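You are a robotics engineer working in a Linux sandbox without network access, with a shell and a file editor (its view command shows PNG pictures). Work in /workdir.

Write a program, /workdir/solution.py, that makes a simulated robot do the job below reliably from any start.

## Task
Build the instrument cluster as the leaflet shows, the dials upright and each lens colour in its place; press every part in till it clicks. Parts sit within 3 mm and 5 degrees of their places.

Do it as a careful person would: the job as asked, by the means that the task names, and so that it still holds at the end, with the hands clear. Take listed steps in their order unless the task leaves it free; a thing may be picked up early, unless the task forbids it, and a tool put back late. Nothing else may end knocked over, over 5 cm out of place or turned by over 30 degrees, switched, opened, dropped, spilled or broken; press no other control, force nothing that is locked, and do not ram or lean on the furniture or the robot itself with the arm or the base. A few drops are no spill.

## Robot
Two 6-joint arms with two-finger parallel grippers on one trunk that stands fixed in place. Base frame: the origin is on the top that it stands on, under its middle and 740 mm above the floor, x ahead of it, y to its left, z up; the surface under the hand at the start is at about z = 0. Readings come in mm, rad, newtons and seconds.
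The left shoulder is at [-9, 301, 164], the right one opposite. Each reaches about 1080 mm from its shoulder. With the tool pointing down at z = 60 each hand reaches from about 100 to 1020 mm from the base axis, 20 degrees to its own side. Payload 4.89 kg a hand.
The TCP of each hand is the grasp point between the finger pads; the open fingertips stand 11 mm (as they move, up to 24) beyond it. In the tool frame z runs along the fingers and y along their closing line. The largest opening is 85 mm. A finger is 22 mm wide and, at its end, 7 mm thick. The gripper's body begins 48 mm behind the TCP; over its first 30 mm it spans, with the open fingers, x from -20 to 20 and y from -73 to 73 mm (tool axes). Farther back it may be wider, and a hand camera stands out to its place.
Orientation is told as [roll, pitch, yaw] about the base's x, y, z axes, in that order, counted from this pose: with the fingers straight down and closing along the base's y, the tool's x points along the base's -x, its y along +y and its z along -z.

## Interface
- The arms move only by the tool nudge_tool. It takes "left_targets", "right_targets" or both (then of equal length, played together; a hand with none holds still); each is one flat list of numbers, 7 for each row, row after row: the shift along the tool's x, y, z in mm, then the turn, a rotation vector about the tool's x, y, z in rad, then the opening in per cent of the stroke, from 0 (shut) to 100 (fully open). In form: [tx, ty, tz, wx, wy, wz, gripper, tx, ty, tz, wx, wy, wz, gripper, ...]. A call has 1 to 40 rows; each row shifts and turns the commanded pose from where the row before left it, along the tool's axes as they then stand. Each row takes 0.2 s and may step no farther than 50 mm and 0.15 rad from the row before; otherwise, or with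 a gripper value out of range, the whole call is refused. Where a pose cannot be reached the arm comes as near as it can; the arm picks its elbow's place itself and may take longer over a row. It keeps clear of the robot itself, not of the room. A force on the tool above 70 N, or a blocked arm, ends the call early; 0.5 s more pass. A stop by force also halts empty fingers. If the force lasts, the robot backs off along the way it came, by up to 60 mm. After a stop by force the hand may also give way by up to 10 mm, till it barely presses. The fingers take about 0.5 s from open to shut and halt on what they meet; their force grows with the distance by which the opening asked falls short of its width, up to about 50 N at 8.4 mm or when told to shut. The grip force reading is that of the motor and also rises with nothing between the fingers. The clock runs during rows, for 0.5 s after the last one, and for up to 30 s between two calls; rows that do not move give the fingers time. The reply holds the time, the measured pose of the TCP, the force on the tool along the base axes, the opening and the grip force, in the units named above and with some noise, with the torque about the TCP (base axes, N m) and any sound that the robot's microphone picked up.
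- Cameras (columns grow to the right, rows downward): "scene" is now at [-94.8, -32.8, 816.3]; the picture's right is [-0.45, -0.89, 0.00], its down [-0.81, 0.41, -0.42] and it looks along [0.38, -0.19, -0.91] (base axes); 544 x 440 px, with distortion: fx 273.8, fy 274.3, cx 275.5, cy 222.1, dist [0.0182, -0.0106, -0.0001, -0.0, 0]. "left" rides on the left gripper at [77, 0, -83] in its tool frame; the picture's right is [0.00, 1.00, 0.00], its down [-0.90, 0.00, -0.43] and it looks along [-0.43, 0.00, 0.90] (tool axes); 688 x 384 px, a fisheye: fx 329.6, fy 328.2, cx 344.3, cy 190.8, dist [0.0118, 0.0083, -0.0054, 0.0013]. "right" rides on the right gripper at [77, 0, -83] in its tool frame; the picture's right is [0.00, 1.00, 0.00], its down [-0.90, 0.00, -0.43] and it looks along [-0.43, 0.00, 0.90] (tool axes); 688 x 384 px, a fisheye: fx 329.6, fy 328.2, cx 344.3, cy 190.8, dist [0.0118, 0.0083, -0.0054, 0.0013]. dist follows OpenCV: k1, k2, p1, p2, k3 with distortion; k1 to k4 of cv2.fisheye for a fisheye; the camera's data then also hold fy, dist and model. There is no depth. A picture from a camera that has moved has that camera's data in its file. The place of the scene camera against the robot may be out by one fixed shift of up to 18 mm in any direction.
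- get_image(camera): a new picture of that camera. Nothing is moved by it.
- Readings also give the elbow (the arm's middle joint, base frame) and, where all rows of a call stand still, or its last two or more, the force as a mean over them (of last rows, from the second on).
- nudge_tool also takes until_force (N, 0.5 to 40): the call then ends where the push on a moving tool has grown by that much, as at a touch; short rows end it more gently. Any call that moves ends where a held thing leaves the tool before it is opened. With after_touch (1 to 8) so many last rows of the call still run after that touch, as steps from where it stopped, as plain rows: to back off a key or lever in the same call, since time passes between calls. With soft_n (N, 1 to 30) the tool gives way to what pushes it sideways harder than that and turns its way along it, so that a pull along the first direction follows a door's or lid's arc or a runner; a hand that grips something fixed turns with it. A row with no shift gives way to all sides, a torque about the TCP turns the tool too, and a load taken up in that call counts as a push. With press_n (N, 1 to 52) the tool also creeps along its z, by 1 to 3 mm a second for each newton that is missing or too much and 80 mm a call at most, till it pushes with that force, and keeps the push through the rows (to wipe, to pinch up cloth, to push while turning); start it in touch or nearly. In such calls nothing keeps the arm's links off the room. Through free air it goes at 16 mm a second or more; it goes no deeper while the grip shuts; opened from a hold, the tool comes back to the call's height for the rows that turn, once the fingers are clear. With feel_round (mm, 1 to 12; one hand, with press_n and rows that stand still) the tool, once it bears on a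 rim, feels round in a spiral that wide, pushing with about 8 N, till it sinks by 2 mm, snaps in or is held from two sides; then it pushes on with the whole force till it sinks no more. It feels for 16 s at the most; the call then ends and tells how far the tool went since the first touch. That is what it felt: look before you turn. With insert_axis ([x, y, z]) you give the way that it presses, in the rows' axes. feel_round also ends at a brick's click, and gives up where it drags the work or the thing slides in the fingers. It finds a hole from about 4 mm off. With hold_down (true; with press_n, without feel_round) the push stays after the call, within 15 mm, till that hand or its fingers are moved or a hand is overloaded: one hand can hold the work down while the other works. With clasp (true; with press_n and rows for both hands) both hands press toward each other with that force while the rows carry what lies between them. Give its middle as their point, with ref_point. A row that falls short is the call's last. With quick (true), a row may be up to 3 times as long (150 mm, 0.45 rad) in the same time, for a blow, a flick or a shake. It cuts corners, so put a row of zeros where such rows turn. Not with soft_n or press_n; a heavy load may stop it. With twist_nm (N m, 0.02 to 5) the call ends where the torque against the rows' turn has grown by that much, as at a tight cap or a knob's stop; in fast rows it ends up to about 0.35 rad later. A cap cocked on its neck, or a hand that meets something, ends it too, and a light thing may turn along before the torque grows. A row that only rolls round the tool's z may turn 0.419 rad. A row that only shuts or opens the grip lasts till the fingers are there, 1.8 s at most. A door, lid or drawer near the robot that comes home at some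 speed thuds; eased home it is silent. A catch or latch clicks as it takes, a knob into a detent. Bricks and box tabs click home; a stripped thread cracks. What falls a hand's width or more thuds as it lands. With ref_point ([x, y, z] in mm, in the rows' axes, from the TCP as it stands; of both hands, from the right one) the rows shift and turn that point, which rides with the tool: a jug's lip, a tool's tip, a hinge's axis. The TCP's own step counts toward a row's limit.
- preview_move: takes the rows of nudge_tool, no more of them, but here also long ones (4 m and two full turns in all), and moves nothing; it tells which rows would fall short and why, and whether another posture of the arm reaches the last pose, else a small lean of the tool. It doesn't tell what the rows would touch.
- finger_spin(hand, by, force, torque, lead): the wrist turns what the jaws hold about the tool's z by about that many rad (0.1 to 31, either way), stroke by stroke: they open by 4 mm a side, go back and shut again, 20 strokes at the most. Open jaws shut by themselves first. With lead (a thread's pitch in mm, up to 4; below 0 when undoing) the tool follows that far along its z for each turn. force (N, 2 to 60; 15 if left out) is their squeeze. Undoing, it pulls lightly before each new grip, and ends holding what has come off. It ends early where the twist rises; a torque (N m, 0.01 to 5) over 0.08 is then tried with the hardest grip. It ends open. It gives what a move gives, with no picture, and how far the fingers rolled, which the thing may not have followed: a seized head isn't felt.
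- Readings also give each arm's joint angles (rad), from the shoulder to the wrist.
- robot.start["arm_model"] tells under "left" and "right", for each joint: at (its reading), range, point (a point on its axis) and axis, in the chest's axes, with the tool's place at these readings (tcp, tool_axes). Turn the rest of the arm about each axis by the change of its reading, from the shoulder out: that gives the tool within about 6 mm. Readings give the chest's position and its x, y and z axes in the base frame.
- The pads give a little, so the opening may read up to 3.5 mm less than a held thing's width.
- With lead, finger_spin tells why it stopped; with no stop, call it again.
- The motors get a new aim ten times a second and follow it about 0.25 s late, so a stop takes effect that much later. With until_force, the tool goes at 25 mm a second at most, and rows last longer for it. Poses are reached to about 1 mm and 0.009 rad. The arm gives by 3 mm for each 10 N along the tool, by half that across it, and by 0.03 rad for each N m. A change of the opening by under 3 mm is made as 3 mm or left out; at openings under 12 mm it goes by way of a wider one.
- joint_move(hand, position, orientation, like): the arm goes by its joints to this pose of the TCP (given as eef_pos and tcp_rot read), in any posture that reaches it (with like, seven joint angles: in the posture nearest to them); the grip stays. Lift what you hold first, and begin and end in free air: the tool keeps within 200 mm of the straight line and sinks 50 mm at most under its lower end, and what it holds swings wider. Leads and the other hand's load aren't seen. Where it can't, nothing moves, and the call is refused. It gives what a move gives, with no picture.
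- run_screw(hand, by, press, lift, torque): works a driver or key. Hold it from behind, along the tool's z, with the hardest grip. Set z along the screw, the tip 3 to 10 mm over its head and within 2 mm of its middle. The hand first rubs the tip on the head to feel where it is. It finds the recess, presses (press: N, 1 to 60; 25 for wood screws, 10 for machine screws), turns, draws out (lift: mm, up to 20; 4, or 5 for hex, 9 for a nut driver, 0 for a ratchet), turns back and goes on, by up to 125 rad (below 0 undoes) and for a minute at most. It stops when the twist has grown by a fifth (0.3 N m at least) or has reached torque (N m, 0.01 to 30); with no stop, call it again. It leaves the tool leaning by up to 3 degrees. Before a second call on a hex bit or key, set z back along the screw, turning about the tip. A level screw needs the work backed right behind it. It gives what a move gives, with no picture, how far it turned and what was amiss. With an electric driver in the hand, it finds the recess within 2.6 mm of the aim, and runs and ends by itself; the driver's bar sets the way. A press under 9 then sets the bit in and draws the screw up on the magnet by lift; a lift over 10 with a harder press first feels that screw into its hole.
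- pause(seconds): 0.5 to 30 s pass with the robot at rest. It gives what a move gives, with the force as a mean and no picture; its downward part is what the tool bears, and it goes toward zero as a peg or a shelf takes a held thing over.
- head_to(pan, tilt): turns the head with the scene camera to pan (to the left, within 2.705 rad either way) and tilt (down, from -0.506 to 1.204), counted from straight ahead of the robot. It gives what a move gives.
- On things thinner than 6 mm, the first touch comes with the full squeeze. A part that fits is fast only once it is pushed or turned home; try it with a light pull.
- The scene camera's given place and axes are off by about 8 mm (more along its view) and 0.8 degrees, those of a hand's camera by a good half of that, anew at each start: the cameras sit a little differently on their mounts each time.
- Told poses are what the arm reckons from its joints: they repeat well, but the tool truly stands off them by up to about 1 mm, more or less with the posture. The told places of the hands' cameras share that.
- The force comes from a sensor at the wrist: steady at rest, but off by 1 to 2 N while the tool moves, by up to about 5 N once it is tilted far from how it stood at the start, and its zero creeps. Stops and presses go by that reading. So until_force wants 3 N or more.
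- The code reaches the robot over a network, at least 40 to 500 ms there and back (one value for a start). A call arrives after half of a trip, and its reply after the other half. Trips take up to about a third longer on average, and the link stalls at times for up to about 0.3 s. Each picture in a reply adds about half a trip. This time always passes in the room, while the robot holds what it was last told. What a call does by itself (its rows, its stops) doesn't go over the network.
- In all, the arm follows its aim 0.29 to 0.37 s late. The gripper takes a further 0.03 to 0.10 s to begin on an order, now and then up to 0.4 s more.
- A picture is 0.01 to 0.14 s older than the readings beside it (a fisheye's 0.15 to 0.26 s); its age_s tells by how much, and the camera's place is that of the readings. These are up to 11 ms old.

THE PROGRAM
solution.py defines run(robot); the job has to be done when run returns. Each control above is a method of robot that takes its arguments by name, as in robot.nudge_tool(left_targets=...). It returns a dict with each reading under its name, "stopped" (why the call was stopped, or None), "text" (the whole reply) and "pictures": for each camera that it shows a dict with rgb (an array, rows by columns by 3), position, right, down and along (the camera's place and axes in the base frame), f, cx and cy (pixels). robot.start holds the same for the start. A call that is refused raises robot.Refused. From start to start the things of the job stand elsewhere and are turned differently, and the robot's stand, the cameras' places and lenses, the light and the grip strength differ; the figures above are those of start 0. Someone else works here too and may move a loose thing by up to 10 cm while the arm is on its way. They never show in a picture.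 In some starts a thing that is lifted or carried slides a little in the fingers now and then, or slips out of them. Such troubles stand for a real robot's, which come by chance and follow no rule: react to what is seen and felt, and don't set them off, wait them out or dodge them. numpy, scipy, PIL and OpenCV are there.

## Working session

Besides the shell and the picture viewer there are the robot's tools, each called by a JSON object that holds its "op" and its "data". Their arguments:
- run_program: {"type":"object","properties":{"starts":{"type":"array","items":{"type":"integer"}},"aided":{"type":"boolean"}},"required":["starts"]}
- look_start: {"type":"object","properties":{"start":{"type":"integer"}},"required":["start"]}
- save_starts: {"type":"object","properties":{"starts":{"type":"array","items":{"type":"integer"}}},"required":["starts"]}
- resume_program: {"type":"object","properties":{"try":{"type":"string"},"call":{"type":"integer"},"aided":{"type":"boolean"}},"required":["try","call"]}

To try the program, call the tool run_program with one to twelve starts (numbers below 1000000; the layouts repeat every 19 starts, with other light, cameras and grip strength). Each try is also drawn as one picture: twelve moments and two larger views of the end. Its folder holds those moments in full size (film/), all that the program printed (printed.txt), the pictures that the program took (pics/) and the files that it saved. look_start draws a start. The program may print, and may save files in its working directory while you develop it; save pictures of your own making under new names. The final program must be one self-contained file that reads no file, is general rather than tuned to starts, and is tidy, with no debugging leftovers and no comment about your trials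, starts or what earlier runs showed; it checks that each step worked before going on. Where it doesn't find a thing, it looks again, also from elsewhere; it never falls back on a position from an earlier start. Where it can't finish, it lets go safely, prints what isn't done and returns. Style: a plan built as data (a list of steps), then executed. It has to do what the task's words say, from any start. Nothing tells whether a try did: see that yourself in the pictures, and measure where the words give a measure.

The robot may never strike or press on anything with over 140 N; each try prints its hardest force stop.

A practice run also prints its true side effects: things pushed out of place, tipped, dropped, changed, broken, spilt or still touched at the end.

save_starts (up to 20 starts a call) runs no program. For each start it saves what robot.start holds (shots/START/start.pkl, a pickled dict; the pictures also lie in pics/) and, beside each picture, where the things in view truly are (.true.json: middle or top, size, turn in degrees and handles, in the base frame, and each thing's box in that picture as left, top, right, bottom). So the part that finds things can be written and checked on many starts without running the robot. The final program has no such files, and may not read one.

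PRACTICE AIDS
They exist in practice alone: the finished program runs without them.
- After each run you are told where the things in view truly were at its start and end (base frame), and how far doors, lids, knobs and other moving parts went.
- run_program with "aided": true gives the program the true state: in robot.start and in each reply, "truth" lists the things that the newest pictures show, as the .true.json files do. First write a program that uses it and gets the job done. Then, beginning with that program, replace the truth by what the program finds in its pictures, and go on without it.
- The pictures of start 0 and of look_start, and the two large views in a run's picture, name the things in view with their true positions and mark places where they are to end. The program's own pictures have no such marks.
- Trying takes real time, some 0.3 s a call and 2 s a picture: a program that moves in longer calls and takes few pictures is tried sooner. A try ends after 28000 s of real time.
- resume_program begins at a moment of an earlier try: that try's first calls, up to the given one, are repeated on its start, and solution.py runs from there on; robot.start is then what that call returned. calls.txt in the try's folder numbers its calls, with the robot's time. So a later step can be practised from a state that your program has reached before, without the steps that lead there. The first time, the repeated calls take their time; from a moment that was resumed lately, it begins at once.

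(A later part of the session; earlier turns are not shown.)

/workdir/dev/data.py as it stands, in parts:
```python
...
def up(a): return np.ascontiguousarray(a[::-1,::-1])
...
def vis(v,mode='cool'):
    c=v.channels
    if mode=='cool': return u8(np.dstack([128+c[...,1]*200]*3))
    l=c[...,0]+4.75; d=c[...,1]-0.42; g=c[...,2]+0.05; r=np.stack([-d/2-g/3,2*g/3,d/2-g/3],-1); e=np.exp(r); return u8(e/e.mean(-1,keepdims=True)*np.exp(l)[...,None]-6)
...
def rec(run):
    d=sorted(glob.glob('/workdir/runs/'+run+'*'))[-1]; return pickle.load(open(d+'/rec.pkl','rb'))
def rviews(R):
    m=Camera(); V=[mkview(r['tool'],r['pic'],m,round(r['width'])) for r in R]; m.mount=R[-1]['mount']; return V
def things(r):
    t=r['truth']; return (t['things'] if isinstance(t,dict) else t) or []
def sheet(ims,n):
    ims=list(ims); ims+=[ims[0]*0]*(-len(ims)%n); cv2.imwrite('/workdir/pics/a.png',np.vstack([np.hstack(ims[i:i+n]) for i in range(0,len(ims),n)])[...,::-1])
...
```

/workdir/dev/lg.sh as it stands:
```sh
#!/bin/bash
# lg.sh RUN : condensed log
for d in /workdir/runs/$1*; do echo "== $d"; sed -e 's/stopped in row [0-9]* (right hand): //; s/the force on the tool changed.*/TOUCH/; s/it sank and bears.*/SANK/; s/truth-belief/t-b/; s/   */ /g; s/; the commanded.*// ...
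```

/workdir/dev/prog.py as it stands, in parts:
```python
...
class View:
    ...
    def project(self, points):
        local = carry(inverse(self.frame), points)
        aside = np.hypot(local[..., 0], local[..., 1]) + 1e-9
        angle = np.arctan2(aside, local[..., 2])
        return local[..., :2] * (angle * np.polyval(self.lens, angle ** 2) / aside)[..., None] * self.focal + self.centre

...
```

{"op": "run_program", "data": {"starts": [96,83,84,89,90,100,82,85], "aided": true}}

```text
start 96: the program ran to its end; ended at 1026 s after 539 calls; force stops 0; side effects: none; picture: runs/033_start96/film.png
truly, at the start (base frame, mm): warning bulb middle [372.0, -549.0, 6.0], turned 87.0 degrees; warning bulb middle [137.0, -163.0, 6.0], turned -65.0 degrees; warning bulb middle [178.0, -226.0, 6.0], turned 170.0 degrees; warning bulb middle [222.0, -374.0, 6.0], turned 46.0 degrees; warning bulb middle [131.0, -326.0, 6.0], turned -70.0 degrees; speedometer middle [221.0, -161.0, 13.0], turned -116.0 degrees; fuel gauge middle [340.0, -258.0, 13.0], turned 54.0 degrees; cluster cover middle [107.0, -567.0, 20.0], turned 175.0 degrees; large bezel middle [338.0, -163.0, 7.0], turned 163.0 degrees; small bezel middle [387.0, -409.0, 7.0], turned -114.0 degrees; orange lens middle [124.0, -281.0, 8.0], turned -69.0 degrees; green lens middle [345.0, -588.0, 8.0], turned -179.0 degrees; blue lens middle [268.0, -647.0, 8.0], turned 17.0 degrees; red lens middle [397.0, -659.0, 8.0], turned 10.0 degrees; orange lens middle [421.0, -545.0, 8.0], turned -163.0 degrees; clutch spring middle [183.0, -891.0, 12.0], turned -90.0 degrees
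truly, at the end (base frame, mm): warning bulb middle [257.0, -469.0, 32.0], turned 59.0 degrees; warning bulb middle [257.0, -341.0, 32.0], turned 46.0 degrees; warning bulb middle [257.0, -405.0, 32.0], turned 15.0 degrees; warning bulb middle [257.0, -373.0, 32.0], turned 55.0 degrees; warning bulb middle [257.0, -437.0, 32.0], turned 1.0 degrees; speedometer middle [306.0, -370.0, 29.0], turned -88.0 degrees; fuel gauge middle [306.0, -447.0, 29.0], turned -87.0 degrees; cluster cover middle [289.0, -405.0, 42.0], turned -90.0 degrees; large bezel middle [304.0, -370.0, 50.0], turned 134.0 degrees; small bezel middle [304.0, -447.0, 50.0], turned -112.0 degrees; orange lens middle [257.0, -469.0, 51.0], turned -173.0 degrees; green lens middle [257.0, -373.0, 51.0], turned -95.0 degrees; blue lens middle [257.0, -405.0, 51.0], turned 152.0 degrees; red lens middle [257.0, -437.0, 51.0], turned 101.0 degrees; orange lens middle [257.0, -341.0, 51.0], turned -57.0 degrees; leaflet middle [565.0, -422.0, 133.0], turned -92.0 degrees
The orange lens for hole 5: the fingers closed to 0 mm instead of 22.
calls 539 clock 1026.3 cpu 54

start 83: the program ran to its end; ended at 1108 s after 681 calls; force stops 0; side effects: none; picture: runs/033_start83/film.png
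truly, at the start (base frame, mm): warning bulb middle [254.0, -77.0, 6.0], turned -51.0 degrees; warning bulb middle [257.0, -347.0, 6.0], turned 150.0 degrees; warning bulb middle [307.0, -102.0, 6.0], turned 29.0 degrees; warning bulb middle [169.0, -329.0, 6.0], turned -93.0 degrees; warning bulb middle [195.0, -386.0, 6.0], turned -102.0 degrees; speedometer middle [125.0, -21.0, 13.0], turned -143.0 degrees; fuel gauge middle [444.0, -109.0, 13.0], turned -24.0 degrees; cluster cover middle [280.0, -462.0, 20.0], turned -91.0 degrees; large bezel middle [118.0, -232.0, 7.0], turned -43.0 degrees; small bezel middle [432.0, -221.0, 7.0], turned -81.0 degrees; orange lens middle [442.0, -425.0, 8.0], turned -49.0 degrees; green lens middle [153.0, -384.0, 8.0], turned -134.0 degrees; blue lens middle [461.0, -301.0, 8.0], turned 42.0 degrees; red lens middle [272.0, -220.0, 8.0], turned -39.0 degrees; orange lens middle [429.0, -375.0, 8.0], turned 27.0 degrees; clutch spring middle [285.0, -741.0, 12.0], turned -90.0 degrees
truly, at the end (base frame, mm): warning bulb middle [307.0, -223.0, 32.0], turned 59.0 degrees; warning bulb middle [307.0, -255.0, 32.0], turned -12.0 degrees; warning bulb middle [307.0, -319.0, 32.0], turned 59.0 degrees; warning bulb middle [307.0, -287.0, 32.0], turned 59.0 degrees; warning bulb middle [307.0, -191.0, 32.0], turned -29.0 degrees; speedometer middle [356.0, -220.0, 29.0], turned -88.0 degrees; fuel gauge middle [356.0, -297.0, 29.0], turned -89.0 degrees; cluster cover middle [339.0, -255.0, 42.0], turned -90.0 degrees; large bezel middle [354.0, -220.0, 50.0], turned -144.0 degrees; small bezel middle [354.0, -297.0, 50.0], turned -96.0 degrees; orange lens middle [442.0, -425.0, 8.0], turned -49.0 degrees; green lens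 middle [453.0, -590.0, 11.0], turned -140.0 degrees; blue lens middle [461.0, -301.0, 8.0], turned 42.0 degrees; red lens middle [272.0, -220.0, 8.0], turned -39.0 degrees; orange lens middle [429.0, -375.0, 8.0], turned 27.0 degrees; friction plate middle [142.0, -635.0, 12.0], turned -90.0 degrees
The bulb for socket 3: stopped in row 4 (right hand): the held thing left the tool; the commanded pose is now the measured one.
The bulb for socket 1: the hand cannot get at it.
The green lens for hole 2: stopped in row 21 (right hand): the held thing left the tool; the commanded pose is now the measured one.
The green lens for hole 2: it is not to be seen.
Stopped: the green lens would not go into hole 2.
Not done: the green lens is not in hole 2.
Not done: the red lens is not in hole 4.
Not done: the orange lens is not in hole 1.
Not done: the blue lens is not in hole 3.
Not done: the orange lens is not in hole 5.
calls 681 clock 1107.9 cpu 149

start 84: the program ran to its end; ended at 1041 s after 576 calls; force stops 0; side effects: none; picture: runs/033_start84/film.png
truly, at the start (base frame, mm): warning bulb middle [132.0, -281.0, 6.0], turned -135.0 degrees; warning bulb middle [450.0, -268.0, 6.0], turned -133.0 degrees; warning bulb middle [250.0, -333.0, 6.0], turned 77.0 degrees; warning bulb middle [329.0, -65.0, 6.0], turned -62.0 degrees; warning bulb middle [179.0, -308.0, 6.0], turned 164.0 degrees; speedometer middle [210.0, -85.0, 13.0], turned -179.0 degrees; fuel gauge middle [440.0, 12.0, 13.0], turned 13.0 degrees; cluster cover middle [211.0, -461.0, 20.0], turned -125.0 degrees; large bezel middle [110.0, -19.0, 7.0], turned 40.0 degrees; small bezel middle [414.0, -86.0, 7.0], turned 152.0 degrees; orange lens middle [153.0, -223.0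, 8.0], turned -123.0 degrees; green lens middle [443.0, -379.0, 8.0], turned 109.0 degrees; blue lens middle [252.0, -229.0, 8.0], turned -13.0 degrees; red lens middle [383.0, -494.0, 8.0], turned -39.0 degrees; orange lens middle [422.0, -437.0, 8.0], turned 14.0 degrees; clutch spring middle [337.0, -741.0, 12.0], turned -90.0 degrees
truly, at the end (base frame, mm): warning bulb middle [307.0, -255.0, 32.0], turned 59.0 degrees; warning bulb middle [307.0, -319.0, 32.0], turned 59.0 degrees; warning bulb middle [307.0, -191.0, 32.0], turned 50.0 degrees; warning bulb middle [307.0, -223.0, 32.0], turned 58.0 degrees; warning bulb middle [307.0, -287.0, 32.0], turned 59.0 degrees; speedometer middle [356.0, -220.0, 29.0], turned -88.0 degrees; fuel gauge middle [356.0, -297.0, 29.0], turned -90.0 degrees; cluster cover middle [339.0, -255.0, 42.0], turned -90.0 degrees; large bezel middle [354.0, -220.0, 50.0], turned -109.0 degrees; small bezel middle [354.0, -297.0, 50.0], turned 124.0 degrees; orange lens middle [307.0, -319.0, 51.0], turned 119.0 degrees; green lens middle [307.0, -223.0, 51.0], turned 140.0 degrees; blue lens middle [307.0, -255.0, 51.0], turned 47.0 degrees; red lens middle [307.0, -287.0, 51.0], turned -8.0 degrees; orange lens middle [308.0, -191.0, 51.0], turned -15.0 degrees; leaflet middle [599.0, -245.0, 133.0], turned -90.0 degrees
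calls 576 clock 1041.4 cpu 66

start 89: the program ran to its end; ended at 957 s after 527 calls; force stops 1, the hardest at 70 N; side effects: none; picture: runs/033_start89/film.png
truly, at the start (base frame, mm): warning bulb middle [158.0, -248.0, 6.0], turned 8.0 degrees; warning bulb middle [403.0, -330.0, 6.0], turned 174.0 degrees; warning bulb middle [460.0, -362.0, 6.0], turned 39.0 degrees; warning bulb middle [173.0, -388.0, 6.0], turned 174.0 degrees; warning bulb middle [252.0, -516.0, 6.0], turned 109.0 degrees; speedometer middle [338.0, -58.0, 13.0], turned -179.0 degrees; fuel gauge middle [227.0, -69.0, 13.0], turned 25.0 degrees; cluster cover middle [337.0, -470.0, 20.0], turned -87.0 degrees; large bezel middle [433.0, -128.0, 7.0], turned 111.0 degrees; small bezel middle [470.0, 23.0, 7.0], turned 119.0 degrees; orange lens middle [61.0, -251.0, 8.0], turned 86.0 degrees; green lens middle [103.0, -319.0, 8.0], turned 137.0 degrees; blue lens middle [452.0, -299.0, 8.0], turned 103.0 degrees; red lens middle [434.0, -245.0, 8.0], turned 75.0 degrees; orange lens middle [439.0, -413.0, 8.0], turned -31.0 degrees; friction plate middle [408.0, -635.0, 12.0], turned -90.0 degrees
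truly, at the end (base frame, mm): warning bulb middle [307.0, -287.0, 32.0], turned 59.0 degrees; warning bulb middle [307.0, -191.0, 32.0], turned -30.0 degrees; warning bulb middle [307.0, -223.0, 32.0], turned 59.0 degrees; warning bulb middle [307.0, -319.0, 32.0], turned 60.0 degrees; warning bulb middle [307.0, -255.0, 32.0], turned 59.0 degrees; speedometer middle [356.0, -220.0, 29.0], turned -89.0 degrees; fuel gauge middle [356.0, -297.0, 29.0], turned -91.0 degrees; cluster cover middle [339.0, -255.0, 42.0], turned -90.0 degrees; large bezel middle [354.0, -220.0, 50.0], turned 113.0 degrees; small bezel middle [354.0, -297.0, 50.0], turned 90.0 degrees; orange lens middle [307.0, -191.0, 51.0], turned 101.0 degrees; green lens middle [307.0, -223.0, 51.0], turned 138.0 degrees; blue lens middle [307.0, -255.0, 51.0], turned 163.0 degrees; red lens middle [307.0, -287.0, 51.0], turned 74.0 degrees; orange lens middle [307.0, -319.0, 51.0], turned -76.0 degrees; leaflet middle [612.0, -237.0, 133.0], turned -89.0 degrees
calls 527 clock 956.8 cpu 55

start 90: the program ran to its end; ended at 910 s after 518 calls; force stops 0; side effects: none; picture: runs/033_start90/film.png
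truly, at the start (base frame, mm): warning bulb middle [338.0, -291.0, 6.0], turned 86.0 degrees; warning bulb middle [254.0, 85.0, 6.0], turned -130.0 degrees; warning bulb middle [415.0, -272.0, 6.0], turned -161.0 degrees; warning bulb middle [403.0, -329.0, 6.0], turned -47.0 degrees; speedometer middle [148.0, -5.0, 13.0], turned 151.0 degrees; fuel gauge middle [386.0, -92.0, 13.0], turned -26.0 degrees; cluster cover middle [232.0, -393.0, 20.0], turned -113.0 degrees; small bezel middle [50.0, 86.0, 7.0], turned 93.0 degrees; orange lens middle [349.0, -358.0, 8.0], turned -42.0 degrees; green lens middle [434.0, -232.0, 8.0], turned 106.0 degrees; blue lens middle [371.0, -201.0, 8.0], turned 137.0 degrees; red lens middle [408.0, -418.0, 8.0], turned -20.0 degrees; orange lens middle [438.0, -483.0, 8.0], turned 120.0 degrees; leaflet middle [568.0, -220.0, 133.0], turned -91.0 degrees; friction plate middle [358.0, -585.0, 12.0], turned -90.0 degrees; friction plate middle [225.0, -585.0, 12.0], turned -90.0 degrees
truly, at the end (base frame, mm): warning bulb middle [257.0, -141.0, 32.0], turned -6.0 degrees; warning bulb middle [257.0, -173.0, 32.0], turned -116.0 degrees; warning bulb middle [257.0, -237.0, 32.0], turned 58.0 degrees; warning bulb middle [257.0, -269.0, 32.0], turned 59.0 degrees; speedometer middle [306.0, -170.0, 29.0], turned -90.0 degrees; fuel gauge middle [306.0, -247.0, 29.0], turned -91.0 degrees; cluster cover middle [289.0, -205.0, 42.0], turned -90.0 degrees; large bezel middle [304.0, -170.0, 50.0], turned 75.0 degrees; small bezel middle [304.0, -247.0, 50.0], turned 20.0 degrees; orange lens middle [257.0, -141.0, 51.0], turned 78.0 degrees; green lens middle [257.0, -173.0, 51.0], turned 122.0 degrees; blue lens middle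 [257.0, -205.0, 51.0], turned -163.0 degrees; red lens middle [257.0, -237.0, 51.0], turned 10.0 degrees; orange lens middle [257.0, -269.0, 51.0], turned 105.0 degrees; leaflet middle [568.0, -220.0, 133.0], turned -91.0 degrees; friction plate middle [225.0, -585.0, 12.0], turned -90.0 degrees
The bulb for socket 5: the fingers closed to 0 mm instead of 12.
calls 518 clock 909.6 cpu 60

start 100: the program ran to its end; ended at 938 s after 441 calls; force stops 0; side effects: none; picture: runs/033_start100/film.png
truly, at the start (base frame, mm): warning bulb middle [414.0, -70.0, 6.0], turned 108.0 degrees; warning bulb middle [200.0, -293.0, 6.0], turned 103.0 degrees; warning bulb middle [244.0, -69.0, 6.0], turned -20.0 degrees; warning bulb middle [427.0, -136.0, 6.0], turned 33.0 degrees; warning bulb middle [195.0, -477.0, 6.0], turned -141.0 degrees; speedometer middle [221.0, -164.0, 13.0], turned -164.0 degrees; fuel gauge middle [257.0, -268.0, 13.0], turned 158.0 degrees; cluster cover middle [282.0, -522.0, 20.0], turned -92.0 degrees; large bezel middle [345.0, -162.0, 7.0], turned 82.0 degrees; small bezel middle [426.0, -242.0, 7.0], turned 54.0 degrees; orange lens middle [284.0, -170.0, 8.0], turned -77.0 degrees; green lens middle [379.0, -434.0, 8.0], turned -113.0 degrees; blue lens middle [155.0, -308.0, 8.0], turned 48.0 degrees; red lens middle [496.0, -506.0, 8.0], turned 18.0 degrees; orange lens middle [434.0, -432.0, 8.0], turned -36.0 degrees; clutch spring middle [337.0, -791.0, 12.0], turned -90.0 degrees
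truly, at the end (base frame, mm): warning bulb middle [307.0, -369.0, 32.0], turned 58.0 degrees; warning bulb middle [307.0, -273.0, 32.0], turned 59.0 degrees; warning bulb middle [307.0, -305.0, 32.0], turned 60.0 degrees; warning bulb middle [307.0, -241.0, 32.0], turned 61.0 degrees; warning bulb middle [307.0, -337.0, 32.0], turned 61.0 degrees; speedometer middle [356.0, -270.0, 29.0], turned -89.0 degrees; fuel gauge middle [356.0, -347.0, 29.0], turned -89.0 degrees; cluster cover middle [339.0, -305.0, 42.0], turned -90.0 degrees; large bezel middle [354.0, -270.0, 50.0], turned 24.0 degrees; small bezel middle [354.0, -347.0, 50.0], turned 40.0 degrees; orange lens middle [307.0, -241.0, 51.0], turned -47.0 degrees; green lens middle [307.0, -273.0, 51.0], turned -67.0 degrees; blue lens middle [307.0, -305.0, 51.0], turned 79.0 degrees; red lens middle [307.0, -337.0, 51.0], turned 32.0 degrees; orange lens middle [307.0, -369.0, 51.0], turned -65.0 degrees; leaflet middle [606.0, -258.0, 133.0], turned -90.0 degrees
calls 441 clock 938.1 cpu 49

start 82: the program ran to its end; ended at 891 s after 445 calls; force stops 0; side effects: none; picture: runs/033_start82/film.png
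truly, at the start (base frame, mm): warning bulb middle [319.0, -131.0, 6.0], turned -156.0 degrees; warning bulb middle [416.0, -217.0, 6.0], turned 112.0 degrees; warning bulb middle [190.0, -336.0, 6.0], turned -8.0 degrees; warning bulb middle [256.0, -336.0, 6.0], turned -100.0 degrees; warning bulb middle [340.0, -565.0, 6.0], turned -85.0 degrees; speedometer middle [128.0, -113.0, 13.0], turned 83.0 degrees; fuel gauge middle [468.0, -259.0, 13.0], turned -172.0 degrees; cluster cover middle [218.0, -553.0, 20.0], turned -45.0 degrees; large bezel middle [449.0, -355.0, 7.0], turned 160.0 degrees; small bezel middle [320.0, -189.0, 7.0], turned 13.0 degrees; orange lens middle [455.0, -525.0, 8.0], turned 30.0 degrees; green lens middle [396.0, -529.0, 8.0], turned 12.0 degrees; blue lens middle [463.0, -572.0, 8.0], turned -109.0 degrees; red lens middle [138.0, -309.0, 8.0], turned 129.0 degrees; orange lens middle [421.0, -613.0, 8.0], turned -105.0 degrees; footrest nut middle [313.0, -15.0, 7.0], turned -90.0 degrees
truly, at the end (base frame, mm): warning bulb middle [307.0, -419.0, 32.0], turned 60.0 degrees; warning bulb middle [307.0, -291.0, 32.0], turned 44.0 degrees; warning bulb middle [307.0, -355.0, 32.0], turned 60.0 degrees; warning bulb middle [307.0, -323.0, 32.0], turned 60.0 degrees; warning bulb middle [307.0, -387.0, 32.0], turned 59.0 degrees; speedometer middle [356.0, -320.0, 29.0], turned -88.0 degrees; fuel gauge middle [356.0, -397.0, 29.0], turned -88.0 degrees; cluster cover middle [339.0, -355.0, 42.0], turned -90.0 degrees; large bezel middle [354.0, -320.0, 50.0], turned 175.0 degrees; small bezel middle [354.0, -397.0, 50.0], turned -15.0 degrees; orange lens middle [307.0, -419.0, 51.0], turned 0.0 degrees; green lens middle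 [307.0, -323.0, 51.0], turned 42.0 degrees; blue lens middle [307.0, -355.0, 51.0], turned -124.0 degrees; red lens middle [307.0, -387.0, 51.0], turned 160.0 degrees; orange lens middle [307.0, -291.0, 51.0], turned -120.0 degrees; leaflet middle [609.0, -383.0, 133.0], turned -91.0 degrees
calls 445 clock 891.0 cpu 51

start 85: the program ran to its end; ended at 860 s after 453 calls; force stops 2, the hardest at 70 N; side effects: none; picture: runs/033_start85/film.png
truly, at the start (base frame, mm): warning bulb middle [185.0, -194.0, 6.0], turned 46.0 degrees; warning bulb middle [400.0, 0.0, 6.0], turned 134.0 degrees; warning bulb middle [188.0, -339.0, 6.0], turned 37.0 degrees; warning bulb middle [149.0, 13.0, 6.0], turned 3.0 degrees; speedometer middle [266.0, -82.0, 13.0], turned 173.0 degrees; fuel gauge middle [229.0, 63.0, 13.0], turned -147.0 degrees; cluster cover middle [231.0, -456.0, 20.0], turned 18.0 degrees; large bezel middle [466.0, -149.0, 7.0], turned 25.0 degrees; small bezel middle [163.0, -130.0, 7.0], turned -9.0 degrees; orange lens middle [480.0, -387.0, 8.0], turned 8.0 degrees; green lens middle [263.0, -348.0, 8.0], turned -143.0 degrees; blue lens middle [433.0, -216.0, 8.0], turned -178.0 degrees; red lens middle [442.0, -261.0, 8.0], turned -61.0 degrees; orange lens middle [379.0, -96.0, 8.0], turned 19.0 degrees; leaflet middle [625.0, -283.0, 133.0], turned -92.0 degrees; footrest nut middle [313.0, 85.0, 7.0], turned -90.0 degrees
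truly, at the end (base frame, mm): warning bulb middle [307.0, -223.0, 32.0], turned 59.0 degrees; warning bulb middle [307.0, -191.0, 32.0], turned -76.0 degrees; warning bulb middle [307.0, -287.0, 32.0], turned 59.0 degrees; warning bulb middle [307.0, -319.0, 32.0], turned 59.0 degrees; speedometer middle [356.0, -220.0, 29.0], turned -91.0 degrees; fuel gauge middle [356.0, -297.0, 29.0], turned -93.0 degrees; cluster cover middle [339.0, -255.0, 42.0], turned -90.0 degrees; large bezel middle [354.0, -220.0, 50.0], turned 26.0 degrees; small bezel middle [169.0, -196.0, 7.0], turned -72.0 degrees; orange lens middle [480.0, -387.0, 8.0], turned 8.0 degrees; green lens middle [263.0, -348.0, 8.0], turned -143.0 degrees; blue lens middle [433.0, -216.0, 8.0], turned -178.0 degrees; red lens middle [442.0, -261.0, 8.0], turned -61.0 degrees; orange lens middle [379.0, -96.0, 8.0], turned 19.0 degrees; footrest nut middle [313.0, 85.0, 7.0], turned -90.0 degrees; clamp nut middle [233.0, 140.0, 6.0], turned -90.0 degrees
The small bezel for the right window: stopped in row 12 (right hand): the held thing left the tool; the commanded pose is now the measured one.
The small bezel for the right window: the fingers closed to 44 mm instead of 48.
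The small bezel for the right window: the fingers closed to 43 mm instead of 48.
The small bezel for the right window: the fingers closed to 41 mm instead of 48.
The small bezel for the right window: the fingers closed to 43 mm instead of 48.
The small bezel for the right window: stopped in row 1 (right hand): the force on the tool passed its limit at 70 N (the readings are from after the stop); the commanded pose is now the measured one.
The small bezel for the right window: the fingers closed to 41 mm instead of 48.
The small bezel for the right window: the fingers closed to 41 mm instead of 48.
Stopped: the small bezel would not go into the right window.
Not done: the small bezel is not in the right window.
Not done: the green lens is not in hole 2.
Not done: the red lens is not in hole 4.
Not done: the orange lens is not in hole 1.
Not done: the blue lens is not in hole 3.
Not done: the orange lens is not in hole 5.
calls 453 clock 860.2 cpu 67
```

```bash
cd /workdir; dev/lg.sh 033_start83 | grep -B6 -A8 "left the tool" | grep -v SAY | cut -c1-150; dev/lg.sh 033_start85 | grep -B3 -A22 "left the tool" | grep -v SAY| cut -c1-150; dev/lg.sh 030_start74 | grep -B3 -A2 "left the tool" | cut -c1-150
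```

```text
 127 230 STEP bulb socket 3
 132 236 preview: right hand would fall short: row 6, 7, 8, 9, 10, 11, 12, 13, 14, 15, 16, 17, 18, 19, 20, 21, 22, 23, 24, 25, 26, 27, 28, 29, 30 (r
 133 236 preview: right hand would fall short: row 6, 7, 8, 9, 10, 11, 12, 13, 14, 15, 16, 17, 18, 19, 20, 21, 22, 23, 24, 25, 26, 27, 28, 29, 30 (r
   (36 previews)
 171 256 take at [ 258 -346 1] az-28 lean0.60 w10 fit0 edge1 room1.8 free40 score 0.97
 175 264 gripped 8.1
 177 266 {} [ 278.6 -357.5 90.7] F [0. 1. 1.] w 0.0 [] the held thing left the tool
 177 266 RECOVER
 178 268 SURVEY
 216 307 preview: right hand would fall short: row 13 (row 13: the arm would meet the robot's body; short by 17.0 mm and 0.0 rad; no clear posture r
 217 307 preview: right hand would fall short: row 13 (row 13: the arm would meet the robot's body; short by 17.0 mm and 0.0 rad; no clear posture r
   (3 previews)
 222 328 take at [ 165 -475 1] az-3 lean0.80 w12 fit0 edge0 room5.0 free13 score 0.81
 227 338 gripped 12.4
 230 347 {'until_force': 5} [ 396.5 -505.6 27. ] F [-0. 3. 2.] w 12.4 [] TOUCH
--
 552 902 lowered at [ 354 -297 44] az0 lean0.00 w48 fit1 edge0 room5.0 free40 miss [ 0.3 -0.2 0.9]
 553 909 {'press_n': 45, 'feel_round': 4} [ 354.3 -296.8 70. ] F [1. 1. 2.] w 47.6 ['heard: snap'] SANK
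 554 910 release miss [ 0.2 -0.2 -2.7] F [1. 1. 1.]
 556 913 STEP green lens hole 2
 560 918 take at [ 151 -383 1] az15 lean0.80 w22 fit0 edge0 room5.0 free8 score 0.63
 565 929 gripped 22.1
 567 934 {} [ 403.5 -494.6 40. ] F [1. 5. 3.] w 0.0 [] the held thing left the tool
 567 934 RECOVER
 568 936 SURVEY
 605 975 SURVEY
 642 1032 SURVEY
 679 1087 RECOVER
 329 666 STEP small bezel the right window
 333 671 take at [ 163 -131 1] az45 lean0.00 w48 fit1 edge0 room5.0 free40 score 1.00
 337 679 gripped 47.7
 339 682 {} [ 334.3 -262.4 109.9] F [ 0. 1. -1.] w 0.0 [] the held thing left the tool
 339 682 RECOVER
 340 683 SURVEY
 381 744 take at [ 163 -190 1] az30 lean0.15 w48 fit1 edge0 room5.0 free40 score 1.00
 387 754 RECOVER
 392 760 take at [ 164 -191 1] az59 lean0.15 w48 fit1 edge0 room5.0 free40 score 1.00
 398 771 RECOVER
 403 778 take at [ 165 -191 1] az0 lean0.15 w48 fit1 edge0 room5.0 free40 score 1.00
 409 788 RECOVER
 414 796 take at [ 166 -191 1] az90 lean0.15 w48 fit1 edge0 room5.0 free40 score 0.96
 420 806 RECOVER
 425 812 take at [ 168 -191 1] az-240 lean0.15 w48 fit1 edge0 room5.0 free40 score 0.96
 429 819 {} [ 166.9 -188.4 32.8] F [-2. -0. 5.] w 41.1 [] the force on the tool passed its limit at 70 N (the readings are from after the stop)
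 429 819 RECOVER
 434 828 take at [ 169 -194 1] az-29 lean0.15 w48 fit1 edge0 room5.0 free36 score 1.00
 440 839 RECOVER
 445 846 take at [ 168 -194 1] az-44 lean-0.15 w48 fit1 edge0 room5.0 free40 score 1.00
 239 524 STEP speedometer the left well
 243 531 take at [434 81 1] az80 lean0.00 w55 fit1 edge0 room5.0 free30 score 0.98
 247 541 gripped 55.7
 249 545 {} [423.2 -14.8 74.8] F [-1. 1. -0.] w 0.0 [] the held thing left the tool
 249 545 SAY The speedometer for the left well: the held thing left the tool
 249 545 RECOVER
 250 547 SURVEY
--
 367 808 {'until_force': 5} [ 353.7 -170. 80.1] F [-1. 1. 1.] w 46.4 [] TOUCH
 367 808 lowered at [ 354 -170 44] DRAG[0. 0. 0.] az15 lean0.00 w46 fit0 edge0 room5.0 free30 miss [-0.5 0.3 0.1]
 368 811 {'press_n': 52} [ 354.1 -168.8 78. ] F [-13. -2. 50.] w 48.8 ['heard: snap'] 
 370 815 {} [ 352. -170.6 79. ] F [-0. 1. 2.] w 46.4 [] the held thing left the tool
 372 818 {'until_force': 5} [ 354.4 -168.9 79.6] F [-1. 1. 1.] w 46.4 [] TOUCH
 373 819 PRESS_HOME large bezel True
```

```bash
cd /workdir/dev && cat > v.py <<'P'
from data import *
ims=[]
def crop(v,c,half=45,size=330):
    px=v.project(np.array(c,float)); h=half*329/np.linalg.norm(v.place-c)
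    g=np.stack(np.meshgrid(np.linspace(-h,h,size),np.linspace(-h,h,size)),-1)+px
    return up(cv2.remap(vis(v,'rgb'),g.astype('f4'),None,cv2.INTER_CUBIC))
for run,name,n0 in (('033_start83','green lens',0),('033_start85','small bezel',0)):
    R=rec(run); V=rviews(R); seq=[(i,t) for i,r in enumerate(R) for t in things(r) if t['name']==name]
    last=None
    for i,t in seq:
        if t['centre']!=last: print(run,R[i]['n'],t); last=t['centre']
    c=np.array(seq[-1][1]['centre'],float); idx=[i for i,t in seq if np.linalg.norm(t['centre']-c)<4]
    idx.sort(key=lambda i:np.linalg.norm(V[i].place-c))
    ims+=[crop(V[i],c) for i in (idx[0],idx[len(idx)//3])]
    c=np.array(seq[0][1]['centre'],float); idx=[i for i,t in seq if np.linalg.norm(t['centre']-c)<4]; idx.sort(key=lambda i:np.linalg.norm(V[i].place-c)); ims.append(crop(V[idx[0]],c))
sheet(ims,3)
P
python3 v.py
```

```text
033_start83 6 {'name': 'green lens', 'centre': [153.0, -384.0, 8.0], 'size': [22.0, 22.0, 16.0], 'yaw': -134.0, 'tilt': 0, 'foot_top_z': [0.0, 16.0]}
033_start83 183 {'name': 'green lens', 'centre': [152.0, -383.0, 8.0], 'size': [22.0, 22.0, 16.0], 'yaw': -137.0, 'tilt': 0, 'foot_top_z': [0.0, 16.0]}
033_start83 573 {'name': 'green lens', 'centre': [453.0, -590.0, 11.0], 'size': [22.0, 22.0, 16.0], 'yaw': -140.0, 'tilt': 90, 'foot_top_z': [-3.0, 25.0]}
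033_start85 6 {'name': 'small bezel', 'centre': [163.0, -130.0, 7.0], 'size': [48.0, 48.0, 14.0], 'yaw': -9.0, 'tilt': 0, 'foot_top_z': [0.0, 14.0]}
033_start85 345 {'name': 'small bezel', 'centre': [164.0, -189.0, 7.0], 'size': [48.0, 48.0, 14.0], 'yaw': -72.0, 'tilt': 180, 'foot_top_z': [0.0, 14.0]}
033_start85 392 {'name': 'small bezel', 'centre': [165.0, -190.0, 7.0], 'size': [48.0, 48.0, 14.0], 'yaw': -72.0, 'tilt': 180, 'foot_top_z': [0.0, 14.0]}
033_start85 403 {'name': 'small bezel', 'centre': [166.0, -191.0, 7.0], 'size': [48.0, 48.0, 14.0], 'yaw': -73.0, 'tilt': 180, 'foot_top_z': [0.0, 14.0]}
033_start85 414 {'name': 'small bezel', 'centre': [166.0, -190.0, 7.0], 'size': [48.0, 48.0, 14.0], 'yaw': -72.0, 'tilt': 180, 'foot_top_z': [0.0, 14.0]}
033_start85 425 {'name': 'small bezel', 'centre': [168.0, -191.0, 7.0], 'size': [48.0, 48.0, 14.0], 'yaw': -72.0, 'tilt': 180, 'foot_top_z': [0.0, 14.0]}
033_start85 434 {'name': 'small bezel', 'centre': [170.0, -194.0, 7.0], 'size': [48.0, 48.0, 14.0], 'yaw': -72.0, 'tilt': 180, 'foot_top_z': [0.0, 14.0]}
033_start85 445 {'name': 'small bezel', 'centre': [169.0, -195.0, 7.0], 'size': [48.0, 48.0, 14.0], 'yaw': -72.0, 'tilt': 180, 'foot_top_z': [0.0, 14.0]}
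```

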